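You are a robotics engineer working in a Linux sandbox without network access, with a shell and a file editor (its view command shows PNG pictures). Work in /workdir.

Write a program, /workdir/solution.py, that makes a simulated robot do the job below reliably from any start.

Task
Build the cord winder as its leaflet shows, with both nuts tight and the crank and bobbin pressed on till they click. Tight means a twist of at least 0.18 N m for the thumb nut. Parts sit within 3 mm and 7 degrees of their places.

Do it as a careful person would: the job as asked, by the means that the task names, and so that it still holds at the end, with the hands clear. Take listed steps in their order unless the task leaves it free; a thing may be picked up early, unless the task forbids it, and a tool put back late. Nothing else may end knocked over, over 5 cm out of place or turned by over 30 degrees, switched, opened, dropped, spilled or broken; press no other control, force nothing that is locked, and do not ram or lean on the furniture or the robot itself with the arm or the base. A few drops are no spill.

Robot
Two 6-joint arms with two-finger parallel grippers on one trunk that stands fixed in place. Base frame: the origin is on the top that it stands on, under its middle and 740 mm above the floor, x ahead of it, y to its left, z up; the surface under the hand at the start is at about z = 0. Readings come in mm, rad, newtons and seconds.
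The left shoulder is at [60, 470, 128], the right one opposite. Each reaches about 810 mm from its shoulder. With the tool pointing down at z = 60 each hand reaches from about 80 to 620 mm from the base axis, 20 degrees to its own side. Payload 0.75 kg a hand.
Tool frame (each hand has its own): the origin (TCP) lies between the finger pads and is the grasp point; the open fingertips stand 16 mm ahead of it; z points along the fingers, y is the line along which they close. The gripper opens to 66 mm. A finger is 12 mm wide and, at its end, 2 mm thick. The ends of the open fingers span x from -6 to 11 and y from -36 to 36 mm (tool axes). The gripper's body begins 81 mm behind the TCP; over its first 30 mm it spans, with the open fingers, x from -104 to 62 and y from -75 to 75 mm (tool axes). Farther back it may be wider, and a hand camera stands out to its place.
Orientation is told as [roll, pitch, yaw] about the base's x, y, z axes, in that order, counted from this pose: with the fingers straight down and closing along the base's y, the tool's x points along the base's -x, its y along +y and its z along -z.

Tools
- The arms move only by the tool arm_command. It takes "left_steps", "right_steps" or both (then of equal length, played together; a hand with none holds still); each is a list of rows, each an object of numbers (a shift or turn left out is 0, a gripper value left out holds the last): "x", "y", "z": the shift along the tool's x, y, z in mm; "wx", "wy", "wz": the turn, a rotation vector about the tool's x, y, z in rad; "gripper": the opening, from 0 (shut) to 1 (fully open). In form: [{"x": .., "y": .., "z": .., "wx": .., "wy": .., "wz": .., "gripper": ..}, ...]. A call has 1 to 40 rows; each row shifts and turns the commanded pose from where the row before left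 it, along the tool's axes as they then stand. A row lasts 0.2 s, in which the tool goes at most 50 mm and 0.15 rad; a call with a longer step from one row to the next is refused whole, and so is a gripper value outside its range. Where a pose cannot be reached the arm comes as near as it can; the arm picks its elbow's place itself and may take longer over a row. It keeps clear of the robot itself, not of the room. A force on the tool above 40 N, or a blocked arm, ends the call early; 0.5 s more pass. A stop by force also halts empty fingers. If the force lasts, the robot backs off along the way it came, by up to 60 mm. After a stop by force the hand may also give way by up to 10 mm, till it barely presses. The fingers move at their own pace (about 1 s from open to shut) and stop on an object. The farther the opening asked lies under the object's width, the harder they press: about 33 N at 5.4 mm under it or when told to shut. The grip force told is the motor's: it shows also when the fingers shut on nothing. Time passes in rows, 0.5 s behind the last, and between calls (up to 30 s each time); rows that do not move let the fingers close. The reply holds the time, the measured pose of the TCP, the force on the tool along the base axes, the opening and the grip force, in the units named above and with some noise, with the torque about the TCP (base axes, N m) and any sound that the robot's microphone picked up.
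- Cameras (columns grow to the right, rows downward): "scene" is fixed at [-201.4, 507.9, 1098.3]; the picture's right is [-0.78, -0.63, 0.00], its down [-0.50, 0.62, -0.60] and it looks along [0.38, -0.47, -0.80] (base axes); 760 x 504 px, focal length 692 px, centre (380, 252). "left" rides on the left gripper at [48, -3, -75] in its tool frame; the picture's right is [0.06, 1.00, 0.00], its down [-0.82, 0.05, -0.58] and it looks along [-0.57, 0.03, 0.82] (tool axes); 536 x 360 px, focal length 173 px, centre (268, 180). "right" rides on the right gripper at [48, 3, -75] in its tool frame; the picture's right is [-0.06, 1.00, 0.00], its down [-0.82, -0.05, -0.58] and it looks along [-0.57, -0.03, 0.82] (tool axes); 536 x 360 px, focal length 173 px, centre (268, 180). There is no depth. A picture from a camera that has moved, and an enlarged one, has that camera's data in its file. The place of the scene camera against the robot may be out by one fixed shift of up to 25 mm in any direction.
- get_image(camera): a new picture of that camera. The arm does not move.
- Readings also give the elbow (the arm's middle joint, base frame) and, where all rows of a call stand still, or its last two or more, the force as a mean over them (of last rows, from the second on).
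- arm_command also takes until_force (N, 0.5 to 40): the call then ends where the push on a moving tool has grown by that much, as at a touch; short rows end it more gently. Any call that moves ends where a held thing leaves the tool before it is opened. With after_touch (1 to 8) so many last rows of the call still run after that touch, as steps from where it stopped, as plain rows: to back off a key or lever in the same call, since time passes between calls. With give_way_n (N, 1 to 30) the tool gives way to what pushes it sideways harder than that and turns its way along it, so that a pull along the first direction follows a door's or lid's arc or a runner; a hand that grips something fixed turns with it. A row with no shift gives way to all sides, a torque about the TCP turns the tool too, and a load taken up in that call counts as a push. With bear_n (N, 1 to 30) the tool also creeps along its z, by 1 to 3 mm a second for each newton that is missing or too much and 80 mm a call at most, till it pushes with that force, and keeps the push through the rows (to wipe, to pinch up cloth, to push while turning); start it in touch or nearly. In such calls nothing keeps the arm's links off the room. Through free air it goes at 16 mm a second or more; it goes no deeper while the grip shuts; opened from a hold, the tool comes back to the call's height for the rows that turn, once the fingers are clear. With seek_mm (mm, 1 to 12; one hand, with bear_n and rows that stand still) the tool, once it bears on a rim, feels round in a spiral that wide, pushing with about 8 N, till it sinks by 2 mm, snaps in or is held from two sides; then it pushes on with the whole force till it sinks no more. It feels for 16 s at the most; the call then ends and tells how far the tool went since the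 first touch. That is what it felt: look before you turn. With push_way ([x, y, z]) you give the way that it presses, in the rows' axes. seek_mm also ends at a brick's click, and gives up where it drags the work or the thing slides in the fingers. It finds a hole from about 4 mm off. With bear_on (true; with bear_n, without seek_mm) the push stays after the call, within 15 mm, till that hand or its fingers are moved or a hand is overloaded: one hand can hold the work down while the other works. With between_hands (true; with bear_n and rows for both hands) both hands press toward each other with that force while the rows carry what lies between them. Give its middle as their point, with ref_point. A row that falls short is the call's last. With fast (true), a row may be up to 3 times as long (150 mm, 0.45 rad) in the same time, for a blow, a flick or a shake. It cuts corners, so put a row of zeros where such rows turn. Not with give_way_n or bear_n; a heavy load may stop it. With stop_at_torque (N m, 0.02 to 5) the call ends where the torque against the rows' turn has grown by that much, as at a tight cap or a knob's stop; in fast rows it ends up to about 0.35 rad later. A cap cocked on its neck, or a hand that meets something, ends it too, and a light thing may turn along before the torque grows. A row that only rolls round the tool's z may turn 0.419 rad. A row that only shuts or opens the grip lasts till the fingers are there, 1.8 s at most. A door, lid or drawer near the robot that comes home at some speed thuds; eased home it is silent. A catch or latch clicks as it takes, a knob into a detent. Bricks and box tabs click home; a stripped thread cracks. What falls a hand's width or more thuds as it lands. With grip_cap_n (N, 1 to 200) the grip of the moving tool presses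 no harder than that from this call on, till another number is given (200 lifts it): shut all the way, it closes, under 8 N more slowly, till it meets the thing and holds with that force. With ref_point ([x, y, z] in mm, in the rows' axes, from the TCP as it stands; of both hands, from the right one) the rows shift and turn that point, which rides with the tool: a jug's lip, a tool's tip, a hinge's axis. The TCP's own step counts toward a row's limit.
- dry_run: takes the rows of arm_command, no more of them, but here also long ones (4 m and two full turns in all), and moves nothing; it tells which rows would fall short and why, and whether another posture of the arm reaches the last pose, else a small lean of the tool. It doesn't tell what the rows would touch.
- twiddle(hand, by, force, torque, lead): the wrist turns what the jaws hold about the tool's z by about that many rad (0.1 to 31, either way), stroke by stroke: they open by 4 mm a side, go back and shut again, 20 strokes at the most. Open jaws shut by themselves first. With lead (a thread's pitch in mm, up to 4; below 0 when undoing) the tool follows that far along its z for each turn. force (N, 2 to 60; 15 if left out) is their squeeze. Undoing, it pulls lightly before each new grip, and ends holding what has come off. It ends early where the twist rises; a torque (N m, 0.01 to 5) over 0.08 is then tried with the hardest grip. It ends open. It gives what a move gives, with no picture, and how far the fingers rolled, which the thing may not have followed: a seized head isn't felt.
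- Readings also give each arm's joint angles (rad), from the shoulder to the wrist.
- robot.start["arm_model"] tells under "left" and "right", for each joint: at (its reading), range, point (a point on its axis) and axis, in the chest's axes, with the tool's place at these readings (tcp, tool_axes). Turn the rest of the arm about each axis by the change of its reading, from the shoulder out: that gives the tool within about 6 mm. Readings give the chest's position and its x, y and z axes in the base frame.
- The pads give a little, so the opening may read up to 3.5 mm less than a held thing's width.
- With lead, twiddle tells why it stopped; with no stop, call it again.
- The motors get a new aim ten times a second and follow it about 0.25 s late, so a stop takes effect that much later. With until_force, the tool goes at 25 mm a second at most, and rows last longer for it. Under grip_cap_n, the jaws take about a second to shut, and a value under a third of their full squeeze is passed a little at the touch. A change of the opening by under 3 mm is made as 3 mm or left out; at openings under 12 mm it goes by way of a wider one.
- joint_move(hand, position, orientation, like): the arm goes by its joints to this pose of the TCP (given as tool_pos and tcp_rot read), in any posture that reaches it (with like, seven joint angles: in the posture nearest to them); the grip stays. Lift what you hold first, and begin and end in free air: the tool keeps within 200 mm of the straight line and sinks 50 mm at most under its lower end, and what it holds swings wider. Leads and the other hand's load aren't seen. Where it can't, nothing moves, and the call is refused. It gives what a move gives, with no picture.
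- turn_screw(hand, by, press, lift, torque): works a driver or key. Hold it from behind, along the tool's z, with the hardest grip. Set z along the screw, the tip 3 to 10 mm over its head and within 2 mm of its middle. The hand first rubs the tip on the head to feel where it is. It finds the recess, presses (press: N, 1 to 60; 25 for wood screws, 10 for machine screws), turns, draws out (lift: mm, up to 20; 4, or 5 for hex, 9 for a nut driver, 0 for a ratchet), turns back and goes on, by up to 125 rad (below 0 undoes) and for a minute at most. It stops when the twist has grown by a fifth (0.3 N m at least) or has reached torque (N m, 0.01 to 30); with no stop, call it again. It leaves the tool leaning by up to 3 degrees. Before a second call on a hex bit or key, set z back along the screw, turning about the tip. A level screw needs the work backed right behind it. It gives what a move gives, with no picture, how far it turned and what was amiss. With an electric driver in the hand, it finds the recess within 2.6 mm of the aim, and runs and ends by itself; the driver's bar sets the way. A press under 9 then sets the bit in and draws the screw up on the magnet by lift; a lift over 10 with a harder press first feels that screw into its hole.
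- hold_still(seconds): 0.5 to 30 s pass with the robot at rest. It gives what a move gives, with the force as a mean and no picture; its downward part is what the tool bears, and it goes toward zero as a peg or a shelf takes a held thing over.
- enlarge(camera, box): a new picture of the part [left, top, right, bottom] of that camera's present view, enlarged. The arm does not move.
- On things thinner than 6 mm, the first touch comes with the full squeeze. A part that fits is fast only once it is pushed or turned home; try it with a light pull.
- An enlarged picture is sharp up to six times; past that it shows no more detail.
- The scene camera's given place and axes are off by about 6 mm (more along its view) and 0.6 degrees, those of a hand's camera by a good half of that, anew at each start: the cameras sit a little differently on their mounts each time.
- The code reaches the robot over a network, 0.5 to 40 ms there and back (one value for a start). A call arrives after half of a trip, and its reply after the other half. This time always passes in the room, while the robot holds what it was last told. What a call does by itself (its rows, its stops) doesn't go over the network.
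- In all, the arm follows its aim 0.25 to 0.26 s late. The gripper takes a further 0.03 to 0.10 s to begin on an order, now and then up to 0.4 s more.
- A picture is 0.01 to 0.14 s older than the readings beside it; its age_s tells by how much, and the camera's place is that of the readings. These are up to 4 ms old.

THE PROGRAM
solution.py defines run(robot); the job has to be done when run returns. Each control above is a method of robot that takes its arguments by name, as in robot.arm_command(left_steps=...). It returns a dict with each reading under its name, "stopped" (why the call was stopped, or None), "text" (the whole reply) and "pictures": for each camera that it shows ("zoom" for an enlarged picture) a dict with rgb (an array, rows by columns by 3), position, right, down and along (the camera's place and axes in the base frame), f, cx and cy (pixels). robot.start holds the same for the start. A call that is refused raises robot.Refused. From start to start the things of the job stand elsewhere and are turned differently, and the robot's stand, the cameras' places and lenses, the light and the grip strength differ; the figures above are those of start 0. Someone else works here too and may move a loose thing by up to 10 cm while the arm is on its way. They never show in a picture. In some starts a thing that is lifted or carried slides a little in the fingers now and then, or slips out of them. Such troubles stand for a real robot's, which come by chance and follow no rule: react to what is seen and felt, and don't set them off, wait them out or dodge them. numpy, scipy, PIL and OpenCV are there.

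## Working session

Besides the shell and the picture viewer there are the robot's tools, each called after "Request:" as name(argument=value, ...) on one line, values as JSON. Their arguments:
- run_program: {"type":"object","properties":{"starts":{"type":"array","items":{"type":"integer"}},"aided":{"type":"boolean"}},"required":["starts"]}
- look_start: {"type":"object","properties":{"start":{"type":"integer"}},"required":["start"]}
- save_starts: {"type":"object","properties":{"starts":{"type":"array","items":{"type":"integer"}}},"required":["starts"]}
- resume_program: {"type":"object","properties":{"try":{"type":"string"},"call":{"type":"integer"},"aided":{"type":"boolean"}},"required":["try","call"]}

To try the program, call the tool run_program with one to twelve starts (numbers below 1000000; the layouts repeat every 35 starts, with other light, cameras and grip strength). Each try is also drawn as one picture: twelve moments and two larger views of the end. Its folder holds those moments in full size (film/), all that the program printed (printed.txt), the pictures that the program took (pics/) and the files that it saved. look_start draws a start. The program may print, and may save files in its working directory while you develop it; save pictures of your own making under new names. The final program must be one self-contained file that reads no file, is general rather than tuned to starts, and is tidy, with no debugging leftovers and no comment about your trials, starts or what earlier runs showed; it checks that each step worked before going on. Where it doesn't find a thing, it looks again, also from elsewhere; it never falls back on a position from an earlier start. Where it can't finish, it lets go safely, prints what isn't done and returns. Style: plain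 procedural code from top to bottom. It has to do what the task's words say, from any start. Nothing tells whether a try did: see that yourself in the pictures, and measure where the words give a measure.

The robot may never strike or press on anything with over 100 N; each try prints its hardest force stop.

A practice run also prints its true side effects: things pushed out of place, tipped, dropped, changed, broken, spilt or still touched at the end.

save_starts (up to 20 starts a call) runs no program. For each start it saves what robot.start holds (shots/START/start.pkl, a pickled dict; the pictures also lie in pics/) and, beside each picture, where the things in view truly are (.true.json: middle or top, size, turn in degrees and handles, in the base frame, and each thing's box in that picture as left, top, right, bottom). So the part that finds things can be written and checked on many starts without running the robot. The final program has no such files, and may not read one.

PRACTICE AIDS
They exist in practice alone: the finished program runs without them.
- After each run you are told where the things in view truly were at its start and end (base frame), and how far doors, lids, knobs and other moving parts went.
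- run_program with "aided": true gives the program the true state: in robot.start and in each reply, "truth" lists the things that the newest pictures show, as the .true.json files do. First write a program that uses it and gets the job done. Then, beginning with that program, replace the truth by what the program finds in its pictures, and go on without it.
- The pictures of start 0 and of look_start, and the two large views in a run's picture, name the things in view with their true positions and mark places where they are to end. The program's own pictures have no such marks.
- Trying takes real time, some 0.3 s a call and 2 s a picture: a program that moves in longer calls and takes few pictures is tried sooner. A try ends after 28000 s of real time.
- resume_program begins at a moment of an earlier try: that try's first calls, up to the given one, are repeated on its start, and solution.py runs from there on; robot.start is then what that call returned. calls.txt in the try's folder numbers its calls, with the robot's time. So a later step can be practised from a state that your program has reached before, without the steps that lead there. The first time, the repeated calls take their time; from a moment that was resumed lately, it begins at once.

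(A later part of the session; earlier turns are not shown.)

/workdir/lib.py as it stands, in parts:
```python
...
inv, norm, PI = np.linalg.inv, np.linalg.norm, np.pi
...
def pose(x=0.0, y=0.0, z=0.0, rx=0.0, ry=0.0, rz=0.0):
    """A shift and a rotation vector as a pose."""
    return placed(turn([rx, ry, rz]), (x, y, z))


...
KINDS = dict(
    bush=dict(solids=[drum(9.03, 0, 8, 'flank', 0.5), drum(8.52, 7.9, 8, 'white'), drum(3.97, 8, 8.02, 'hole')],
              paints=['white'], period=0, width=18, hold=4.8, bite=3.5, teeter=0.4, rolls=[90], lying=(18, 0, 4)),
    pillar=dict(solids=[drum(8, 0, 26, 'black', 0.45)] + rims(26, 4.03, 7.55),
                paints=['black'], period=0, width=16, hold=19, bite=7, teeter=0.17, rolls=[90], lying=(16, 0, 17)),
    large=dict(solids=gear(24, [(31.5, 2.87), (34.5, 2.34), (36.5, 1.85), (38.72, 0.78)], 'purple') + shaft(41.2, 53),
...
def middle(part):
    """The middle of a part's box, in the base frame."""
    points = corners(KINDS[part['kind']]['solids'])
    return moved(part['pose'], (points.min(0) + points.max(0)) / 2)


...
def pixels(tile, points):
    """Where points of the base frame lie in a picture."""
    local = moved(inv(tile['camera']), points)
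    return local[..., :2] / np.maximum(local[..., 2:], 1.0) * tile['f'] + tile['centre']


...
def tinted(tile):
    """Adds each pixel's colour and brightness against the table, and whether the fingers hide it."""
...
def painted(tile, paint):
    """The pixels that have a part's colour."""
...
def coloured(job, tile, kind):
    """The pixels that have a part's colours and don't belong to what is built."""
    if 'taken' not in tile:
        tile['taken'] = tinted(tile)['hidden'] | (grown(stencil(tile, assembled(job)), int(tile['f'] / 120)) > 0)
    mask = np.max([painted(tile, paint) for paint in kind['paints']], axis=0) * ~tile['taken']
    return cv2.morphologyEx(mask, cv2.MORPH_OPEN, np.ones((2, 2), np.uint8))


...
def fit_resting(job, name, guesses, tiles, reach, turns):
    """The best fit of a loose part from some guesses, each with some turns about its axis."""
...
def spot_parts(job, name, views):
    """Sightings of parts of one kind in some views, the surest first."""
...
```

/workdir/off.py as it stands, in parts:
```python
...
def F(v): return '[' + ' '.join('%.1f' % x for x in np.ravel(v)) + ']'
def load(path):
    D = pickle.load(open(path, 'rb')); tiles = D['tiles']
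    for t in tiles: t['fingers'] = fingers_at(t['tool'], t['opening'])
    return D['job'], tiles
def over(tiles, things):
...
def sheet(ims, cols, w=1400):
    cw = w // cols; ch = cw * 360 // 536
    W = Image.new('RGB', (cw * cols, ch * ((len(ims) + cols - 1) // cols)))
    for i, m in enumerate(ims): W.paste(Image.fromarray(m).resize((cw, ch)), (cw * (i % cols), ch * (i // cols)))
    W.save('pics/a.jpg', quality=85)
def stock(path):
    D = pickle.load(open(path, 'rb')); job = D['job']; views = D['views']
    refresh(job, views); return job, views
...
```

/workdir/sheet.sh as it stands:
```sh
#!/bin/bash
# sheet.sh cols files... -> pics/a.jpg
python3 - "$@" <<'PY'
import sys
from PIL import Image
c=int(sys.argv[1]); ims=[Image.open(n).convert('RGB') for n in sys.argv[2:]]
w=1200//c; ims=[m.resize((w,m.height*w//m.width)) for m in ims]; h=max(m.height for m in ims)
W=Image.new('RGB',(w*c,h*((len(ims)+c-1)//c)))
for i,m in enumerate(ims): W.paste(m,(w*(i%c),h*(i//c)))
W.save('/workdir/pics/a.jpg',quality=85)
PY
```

```bash
cd /workdir && sed -n '/DONE first pillar/,/DONE second pillar/p' runs/033_start6/log.txt | grep -v "poise\|dip" | cut -c1-260 | head -24; grep -m1 stock runs/033_start6/log.txt | cut -c1-600; sed -n '/DONE bobbin/,/DONE crank/p' runs/033_start6/log.txt | grep -v "poise" | cut -c1-150 | sed -n '17,36p'; ls runs/033_start6/v12[5-9]*_pin.jpg runs/033_start6/v12[5-9]*_board.jpg runs/033_start6/v14*_pin.jpg runs/033_start6/v15*_pin.jpg
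```

```text
582/806 DONE first pillar cpu 94
582/806 checkpoint 582
582/806 choose second pillar [158.4 418.1 8.0] score 1.31 left lean 43 relay 3s
591/823  find None
591/823 choose second pillar [415.2 441.2 8.1] score 1.19 left lean -0 relay 6s
599/840  find None
649/889 stock 21s crank[476.1 231.1]1.69* nut[425.0 -241.4]1.64 cover[429.9 -40.0]1.63 bobbin[116.6 -78.3]1.63 spool[156.9 -161.0]1.62 nut[152.5 -303.6]1.62 pillar[211.3 -300.4]1.51 guide[392.8 199.8]1.44 pillar[157.1 416.7]1.35* pillar[411.3 440.5]0.96*
649/889 choose second pillar [211.3 -300.4 12.7] score 1.51 right lean -0 direct 22s
653/921  find ('[0.4 -0.2 0.8]', 'sup 0.67 score 1.31')
663/938   shut to 14.8 force 33.2
667/943   load sup 0.74 d [0.0 -0.1 -0.3 0.0 0.0 0.2] held [1.5 -0.1 27.5] open 14.8
673/950   base True 0.85/0.71 d [-0.0 0.7 -0.0]
675/952   load sup 0.76 d [0.0 -0.0 0.1 -0.1 -0.0 0.0] held [1.5 -0.1 27.5] open 14.8
677/953   pin sup 0.57 d [-0.2 -0.4 0.0 -0.0 -0.0 -0.0]
681/957   load sup 0.76 d [-0.0 -0.0 -0.1 0.0 0.0 0.0] held [1.5 -0.1 27.6] open 14.8
690/972   load sup 0.76 d [0.0 0.0 0.0 0.0 -0.0 0.0] held [1.5 -0.1 27.6] open 14.8
690/972   entered pillar right off [-0.5 -0.5] tilt 0.6
694/978   lowered to -0.4 calls 4 force [1.9 1.3 2.7]
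700/985  on_pin [-0.4 -0.2 0.6 -0.1 -0.1 -0.6] sup 0.57 d [-0.2 0.4 0.6 -0.1 0.1 -0.6]
700/985 DONE second pillar cpu 128
131/141 stock 29s large[101.6 181.4]1.73 crank[476.2 231.1]1.68* nut[425.1 -241.5]1.65 cover[429.9 -40.2]1.64 bobbin[116.5 -78.7]1.63 nut[152.3 -303.8]1.62 small[306.3 242.0]1.60 spool[157.2 -161.6]1.58 medium[433.7 137.5]1.57 pillar[211.0 -300.5]1.53 guide[392.8 199.3]1.53 pillar[539.2 -372.1]1.50 bush[411.9 -282.3]1.46 bush[147.4 -235.2]1.40 bush[258.0 -352.2]1.38 pillar[455.5 441.8]1.12* crank[255.4 43.4]0.92* pillar[56.3 -33.8]0.83 crank[311.8 51.8]0.74*
1245/1699   dip left 1.1 calls 4 force [-6.6 -2.3 5.2] off [0.5 0.4 
1249/1705  set down [401.6 -412.3 0.0]
1249/1705 choose crank [416.4 -422.6 17.9] score 1.50 right lean -0 direct 0s
1253/1719  find ('[1.0 0.5 -0.5]', 'sup 0.79 score 1.72')
1261/1731   dip left -0.1 calls 3 force [-3.1 -1.8 2.0] off [1.0 -0.5 
1262/1732   shut to 20.9 force 32.6
1266/1737   load sup 0.79 d [0.5 -0.2 0.9 0.0 -0.1 -0.4] held [1.4 -0.1 17.1] open 20.9
1272/1745   base True 0.84/0.00 d [0.1 -0.5 -0.1]
1274/1746   load sup 0.79 d [-0.1 -0.3 0.1 -0.3 0.1 -0.1] held [1.7 -0.1 16.9] open 20.9
1276/1747   pin sup 0.58 d [-0.5 0.7 0.0 -0.0 0.0 -0.0]
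1280/1751   load sup 0.78 d [-0.0 0.0 0.0 0.4 0.1 0.1] held [1.7 -0.0 16.9] open 20.9
1284/1758   dip left 5.4 calls 2 force [-1.1 -2.7 4.7] off [-0.2 0.3 
1289/1765   load sup 0.79 d [0.0 0.0 0.1 0.0 -0.1 -0.0] held [1.7 -0.1 16.9] open 20.9
1291/1766   pin sup 0.13 d [-0.2 0.3 -0.0 -0.0 0.0 -0.0]
1295/1771   load sup 0.79 d [-0.0 -0.0 -0.1 -0.1 0.0 -0.0] held [1.7 -0.1 17.0] open 20.9
1299/1778   dip left 5.3 calls 2 force [-1.8 -3.8 3.5] off [0.1 0.4 
1304/1785   load sup 0.79 d [-0.0 -0.0 0.1 0.0 -0.1 0.0] held [1.7 -0.1 16.9] open 20.9
1306/1786   pin sup 0.11 d [-0.2 -0.6 -0.0 0.0 -0.0 0.0]
1310/1791   load sup 0.78 d [-0.0 -0.0 -0.0 -0.0 0.1 -0.0] held [1.7 -0.1 16.9] open 20.9
1314/1798   dip left 5.3 calls 2 force [-3.3 -5.1 2.5] off [-0.2 -0.0 
runs/033_start6/v1272_board.jpg
runs/033_start6/v1276_pin.jpg
runs/033_start6/v1291_pin.jpg
runs/033_start6/v1402_pin.jpg
runs/033_start6/v1527_pin.jpg
```

```bash
cd /workdir && cd runs/033_start6 && ls v14[0-9]*_* v15[0-4]*_* | tr '\n' ' '; sed -n '/^1410/,/DONE crank/p' log.txt | grep -v "poise\|stock" | cut -c1-130 | head -30; ../../sheet.sh 3 v1276_pin.jpg v1291_pin.jpg v1402_pin.jpg v1527_pin.jpg v1280_load.jpg v1272_board.jpg
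```

```text
v1400_load.jpg v1402_pin.jpg v1406_load.jpg v1420_load.jpg v1449_board.jpg v1451_seated.jpg v1517_load.jpg v1523_board.jpg v1525_load.jpg v1527_pin.jpg v1531_load.jpg v1542_load.jpg 1410/1932   dip left 5.3 calls 2 force [-5.6 -12.5 3.8] off [-0.5 -0.6 
1410/1932 !! enter the crank does not go onto its pin
1410/1932 checkpoint 1410
1420/1949   load sup 0.80 d [-0.0 -0.0 -0.1 -0.1 0.1 0.0] held [1.6 -0.1 17.1] open 20.9
1433/1968   dip left 0.8 calls 5 force [-1.2 0.1 7.1] off [-1.1 0.8 
1437/1974  set down [433.1 -461.2 0.0]
1443/1981   seek [294.5 -70.9 -91.1]
1449/1986   base True 0.85/0.48 d [0.8 -0.6 -0.0]
1451/1988  on_pin None sup 0.12 d [-0.7 0.3 -0.1 -0.7 -1.2 2.1]
1500/2032 choose crank [416.2 -461.7 16.6] score 1.69 right lean -0 direct 0s
1504/2061  find ('[-0.6 0.6 0.7]', 'sup 0.81 score 1.75')
1512/2075   dip left -1.2 calls 2 force [-7.8 -0.9 2.6] off [1.3 0.4 
1513/2076   shut to 20.9 force 32.7
1517/2081   load sup 0.79 d [-1.1 -0.1 0.4 0.1 0.3 -0.0] held [1.8 -0.1 16.4] open 20.9
1523/2090   base True 0.84/0.00 d [-0.0 0.0 0.0]
1525/2092   load sup 0.79 d [-0.0 -0.0 0.2 0.0 0.1 0.0] held [1.8 -0.1 16.2] open 20.9
1527/2093   pin sup 0.47 d [-0.6 0.6 0.0 -0.0 0.0 -0.0]
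1531/2097   load sup 0.78 d [-0.0 0.0 0.0 0.1 0.1 0.0] held [1.8 -0.1 16.2] open 20.9
1540/2116   dip left 0.7 calls 3 force [-2.1 -2.6 0.0] off [0.8 -0.3
1542/2117   load sup 0.79 d [0.0 0.0 -0.1 0.0 0.0 0.0] held [1.8 -0.1 16.3] open 20.9
1542/2117   entered crank right off [0.8 -0.2] tilt 0.4
1544/2120   lowered to 2.2 calls 2 force [-2.5 -5.4 -0.3]
1552/2130   dip left 2.9 calls 3 force [-0.9 -1.4 7.9] off [-0.4 -0.1
1557/2136    >> arm_command heard: snap
1558/2137   pressed True moved [-0.2 0.4 -1.1] [0.3 -0.2 15.2]100.6 [-2.9 -5.8 15.5]100.4 [-0.9 -2.5 19.4]100.4 [1.6 2.8 23.7]99.4
1565/2142   base True 0.85/0.47 d [0.0 -0.4 0.0]
1567/2143  on_pin [0.2 -0.0 0.4 -0.0 0.4 -0.2] sup 0.80 d [-0.0 -0.2 0.4 0.4 -0.0 -0.2]
1567/2143 DONE crank cpu 175
```

View /workdir/pics/a.jpg

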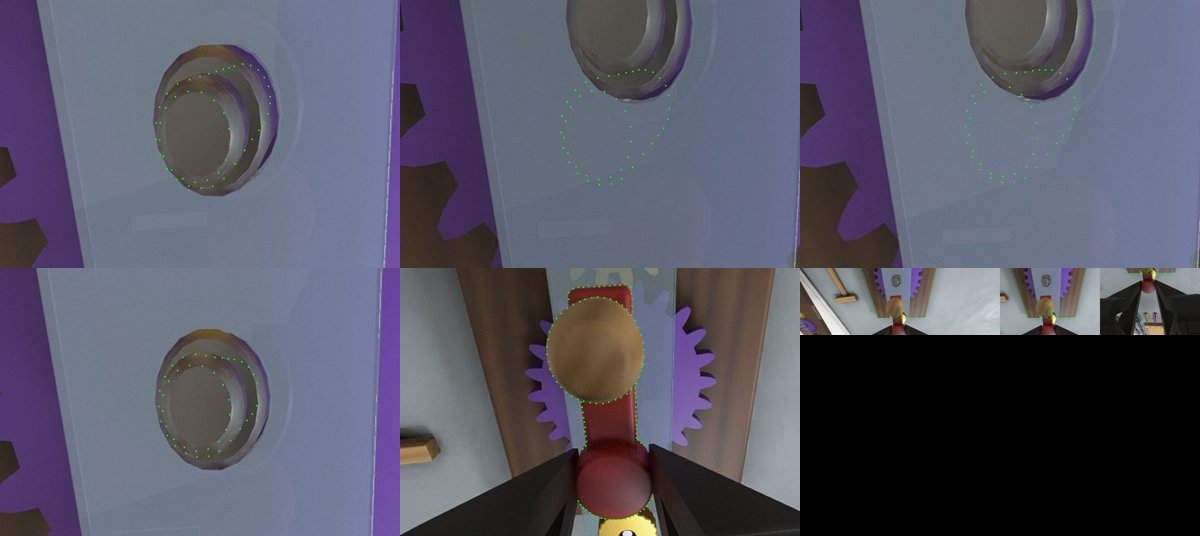

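```bash
cd /workdir && grep -B1 -A2 "find None" runs/033_start{5,6,7}/log.txt runs/030_start{1,4}/log.txt | grep -v "stock\|^--" | cut -c6-130 | head -40; cat > t28.py <<'EOF'
from off import *
job,views=stock('runs/033_start5/stock_131.pkl'); ims=[]
for v in views:
    for t in v:
        u=pixels(t,(147,-279,10)); 
        if (u>25).all() and (u<(510,335)).all() and norm(t['camera'][:3,3]-(147,-279,10))<400:
            x,y=u.astype(int); tinted(t); c=t['rgb'][y-24:y+24,x-24:x+24]; m=painted(t,'brass')[y-24:y+24,x-24:x+24]
            ims.append(np.vstack([c,np.dstack([m*255]*3)]))
Image.fromarray(np.hstack(ims)).resize((len(ims)*144,288)).save('pics/a.jpg',quality=90)
EOF
python3 t28.py
```

```text
033_start5/log.txt-313/438 choose large gear [195.7 112.1 25.7] score 1.59 left lean -0 direct 1s
033_start5/log.txt:317/450  find None
033_start5/log.txt-317/450 choose large gear [206.6 185.3 26.7] score 1.70 left lean 11 direct 1s
033_start5/log.txt-320/456  find ('[0.2 0.1 -0.3]', 'sup 0.81 score 1.75')
033_start6/log.txt-508/690 choose first pillar [211.4 -300.5 12.7] score 1.53 right lean 20 direct 1s
033_start6/log.txt:517/706  find None
033_start6/log.txt-517/706 choose first pillar [539.9 -372.2 12.5] score 1.49 right lean 11 direct 3s
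033_start6/log.txt-521/724  find ('[-1.7 1.1 0.3]', 'sup 0.67 score 1.39')
033_start6/log.txt-582/806 choose second pillar [158.4 418.1 8.0] score 1.31 left lean 43 relay 3s
033_start6/log.txt:591/823  find None
033_start6/log.txt-591/823 choose second pillar [415.2 441.2 8.1] score 1.19 left lean -0 relay 6s
033_start6/log.txt:599/840  find None
033_start6/log.txt-649/889 choose second pillar [211.3 -300.4 12.7] score 1.51 right lean -0 direct 22s
033_start7/log.txt-779/1024 choose second thumb nut [185.3 -255.2 12.3] score 1.46 right lean -0 relay 2s
033_start7/log.txt:783/1040  find None
033_start7/log.txt-783/1040 choose second thumb nut [183.8 -254.2 5.3] score 1.59 right lean -0 direct 0s
033_start7/log.txt-786/1051  find ('[0.8 -0.1 -0.1]', 'sup 0.68 score 1.59')
030_start1/log.txt-270/358 choose large gear [97.7 210.8 26.1] score 1.73 left lean -0 direct 1s
030_start1/log.txt:274/374  find None
030_start1/log.txt-274/374 choose large gear [111.7 283.6 27.5] score 1.68 left lean 11 direct 0s
030_start1/log.txt-277/383  find ('[-0.3 0.1 -0.1]', 'sup 0.82 score 1.77')
030_start4/log.txt-531/772 choose first pillar [242.9 -356.4 12.7] score 1.38 right lean 20 direct 1s
030_start4/log.txt:540/788  find None
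030_start4/log.txt-540/788 choose first pillar [215.2 -255.8 13.1] score 1.52 right lean 20 direct 1s
030_start4/log.txt-543/799  find ('[0.3 -0.7 0.8]', 'sup 0.69 score 1.52')
030_start4/log.txt-585/855 choose second pillar [334.2 -186.9 13.7] score 1.19 right lean -0 direct 0s
030_start4/log.txt:594/867  find None
030_start4/log.txt-594/867 choose second pillar [242.0 -358.0 12.4] score 1.51 right lean -0 direct 0s
030_start4/log.txt-597/876  find ('[0.9 2.0 1.9]', 'sup 0.66 score 1.38')
```

View /workdir/pics/a.jpg

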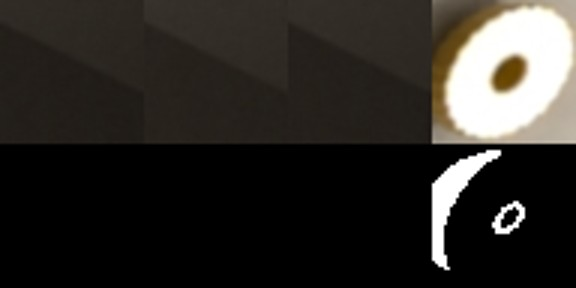

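```bash
cd /workdir && cat > t28.py <<'EOF'
from off import *
ims=[]
for p,pos in ('033_start6/find_517',(211.4,-300.5)),('030_start4/find_540',(242.9,-356.4)):
    for k in 0,1:
        job,tiles=load('runs/%s_%d.pkl'%(p,k))
        t=tiles[0] if k==0 else tiles[2]
        m=coloured(job,t,KINDS['pillar']); ims+=[over([t],[(KINDS['pillar']['solids'],pose(*pos))])[0],np.dstack([m*255]*3)]
        print(p,k,[(F(middle(s)),'%.2f %.2f'%(s['support'],s['score'])) for s in spot_parts(job,'pillar',[tiles])], fit_resting(job,'pillar',[pose(*pos)],tiles,4,1)[1])
sheet(ims,4,1200)
EOF
python3 t28.py
```

```text
033_start6/find_517 0 [] 0.7588192381909246
033_start6/find_517 1 [] 0.782036828959794
030_start4/find_540 0 [] 0.7450263047862573
030_start4/find_540 1 [('[215.2 -255.8 13.1]', '0.81 1.52'), ('[334.2 -186.9 13.7]', '0.65 1.19'), ('[233.6 -186.1 7.7]', '0.61 0.97')] 0.7844146492840801
```

View /workdir/pics/a.jpg

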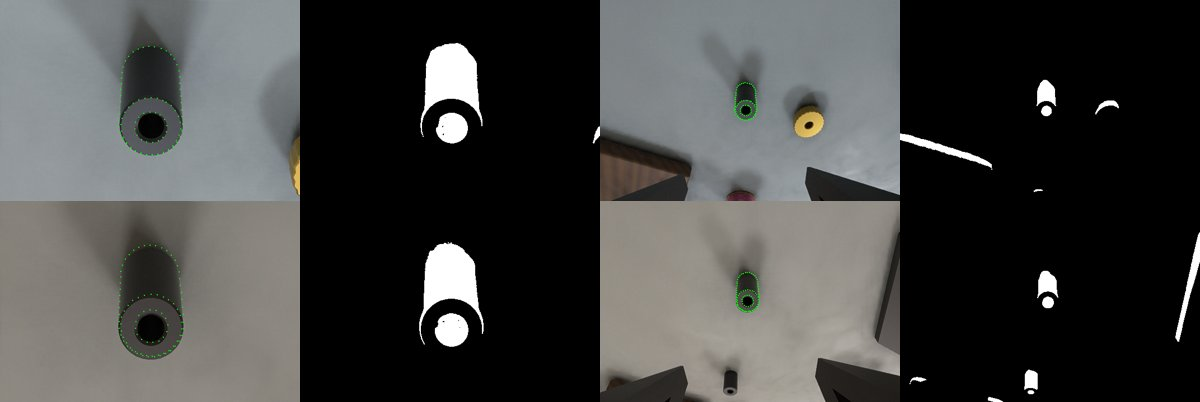

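```bash
cd /workdir && ls runs/033_start1/*.pkl | grep -v ck_ | tr '\n' ' '; cd runs/033_start1; ../../sheet.sh 1 v0868_board.jpg v0890_board.jpg v1063_board.jpg; grep -h "  base" ../033_*/log.txt | awk '{print $3, $4}' | sort | awk '{split($2,a,"/"); print $1, int(a[1]*20)/20}' | uniq -c | tr '\n' ';'; echo;  grep -h "  base" ../033_*/log.txt | awk '{split($4,a,"/"); print int(a[2]*10)/10}' | sort | uniq -c | tr '\n' ';'
```

```text
runs/033_start1/err_1042_0.pkl runs/033_start1/err_1042_1.pkl runs/033_start1/err_870_0.pkl runs/033_start1/err_870_1.pkl runs/033_start1/seated_870_0.pkl runs/033_start1/seated_870_1.pkl runs/033_start1/seated_892_0.pkl runs/033_start1/seated_892_1.pkl       1 False 0.2;      2 True 0.7;      2 True 0.75;     91 True 0.8;     19 True 0.85;
      3 0;      2 0.2;      1 0.3;     16 0.4;     16 0.5;     41 0.6;     36 0.7;
```

View /workdir/pics/a.jpg

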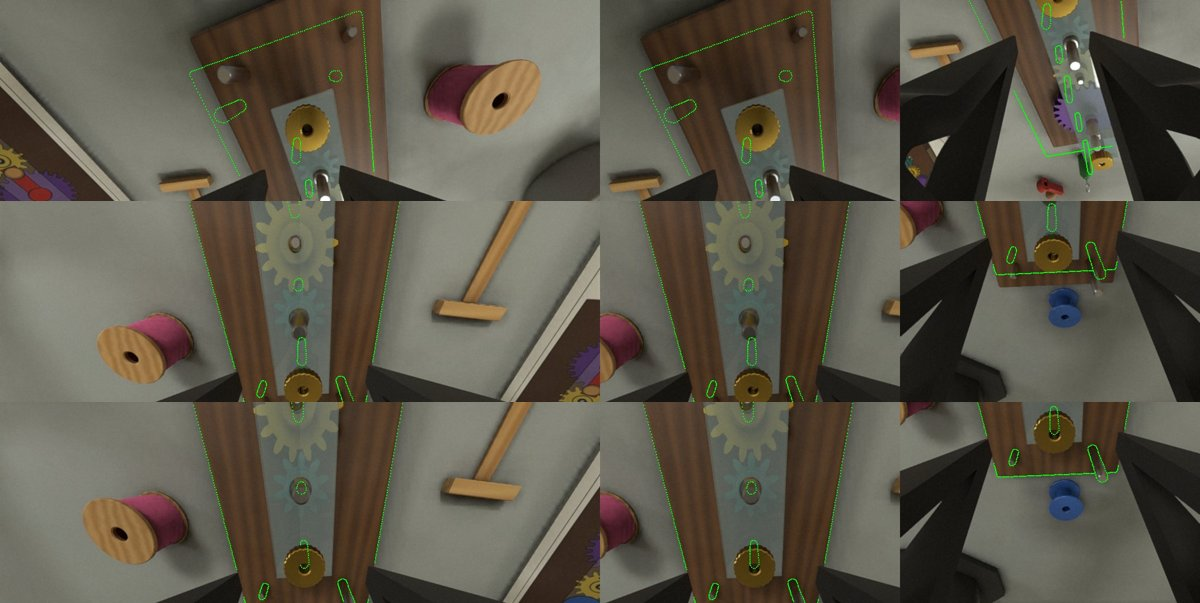

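```bash
cd /workdir && python3 - <<'EOF'
import glob,re,collections
S=collections.defaultdict(list); P=collections.defaultdict(list); Ld=collections.defaultdict(list); T=collections.defaultdict(list)
for f in glob.glob('runs/03[03]_*/log.txt'):
    k=None
    for l in open(f):
        m=re.search(r'choose (.*?) \[',l)
        if m: k=[w for w in ('bush','large','medium','small','pillar','cover','nut','bobbin','crank','guide','spool') if w in m[1]][0]
        m=re.search(r"find \(.*sup ([\d.]+) score ([\d.]+)",l)
        if m: S[k].append((float(m[1]),float(m[2])))
        m=re.search(r"on_pin \[(.*?)\] sup ([\d.]+)",l)
        if m: P[k].append((float(m[2]),float(m[1].split()[2])))
        m=re.search(r"load sup ([\d.]+)",l)
        if m: Ld[k].append(float(m[1]))
        m=re.search(r"poise miss ([\d.]+) calls (\d+)",l)
for k in S: print(k,len(S[k]),'find sup>=%.2f score>=%.2f'%(min(s[0] for s in S[k]),min(s[1] for s in S[k])),'load>=%.2f'%min(Ld[k]),'seated sup>=%.2f z %.1f..%.1f'%(min(s[0] for s in P[k]),min(s[1] for s in P[k]),max(s[1] for s in P[k])))
EOF
```

```text
bush 35 find sup>=0.57 score>=1.43 load>=0.64 seated sup>=0.55 z 0.1..1.3
large 11 find sup>=0.79 score>=1.71 load>=0.73 seated sup>=0.76 z 0.2..0.9
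medium 12 find sup>=0.68 score>=1.58 load>=0.69 seated sup>=0.74 z 0.0..0.9
small 14 find sup>=0.73 score>=1.59 load>=0.72 seated sup>=0.76 z 0.7..1.5
pillar 22 find sup>=0.61 score>=1.29 load>=0.71 seated sup>=0.52 z -0.8..1.6
cover 12 find sup>=0.62 score>=1.52 load>=0.66 seated sup>=0.54 z -0.1..2.7
nut 19 find sup>=0.62 score>=1.52 load>=0.66 seated sup>=0.62 z -1.6..5.0
bobbin 5 find sup>=0.66 score>=1.61 load>=0.65 seated sup>=0.62 z 2.2..2.6
crank 14 find sup>=0.61 score>=1.53 load>=0.33 seated sup>=0.80 z 0.0..0.8
guide 8 find sup>=0.68 score>=1.53 load>=0.59 seated sup>=0.75 z 0.6..1.0
spool 7 find sup>=0.72 score>=1.67 load>=0.72 seated sup>=0.72 z -0.3..0.5
```

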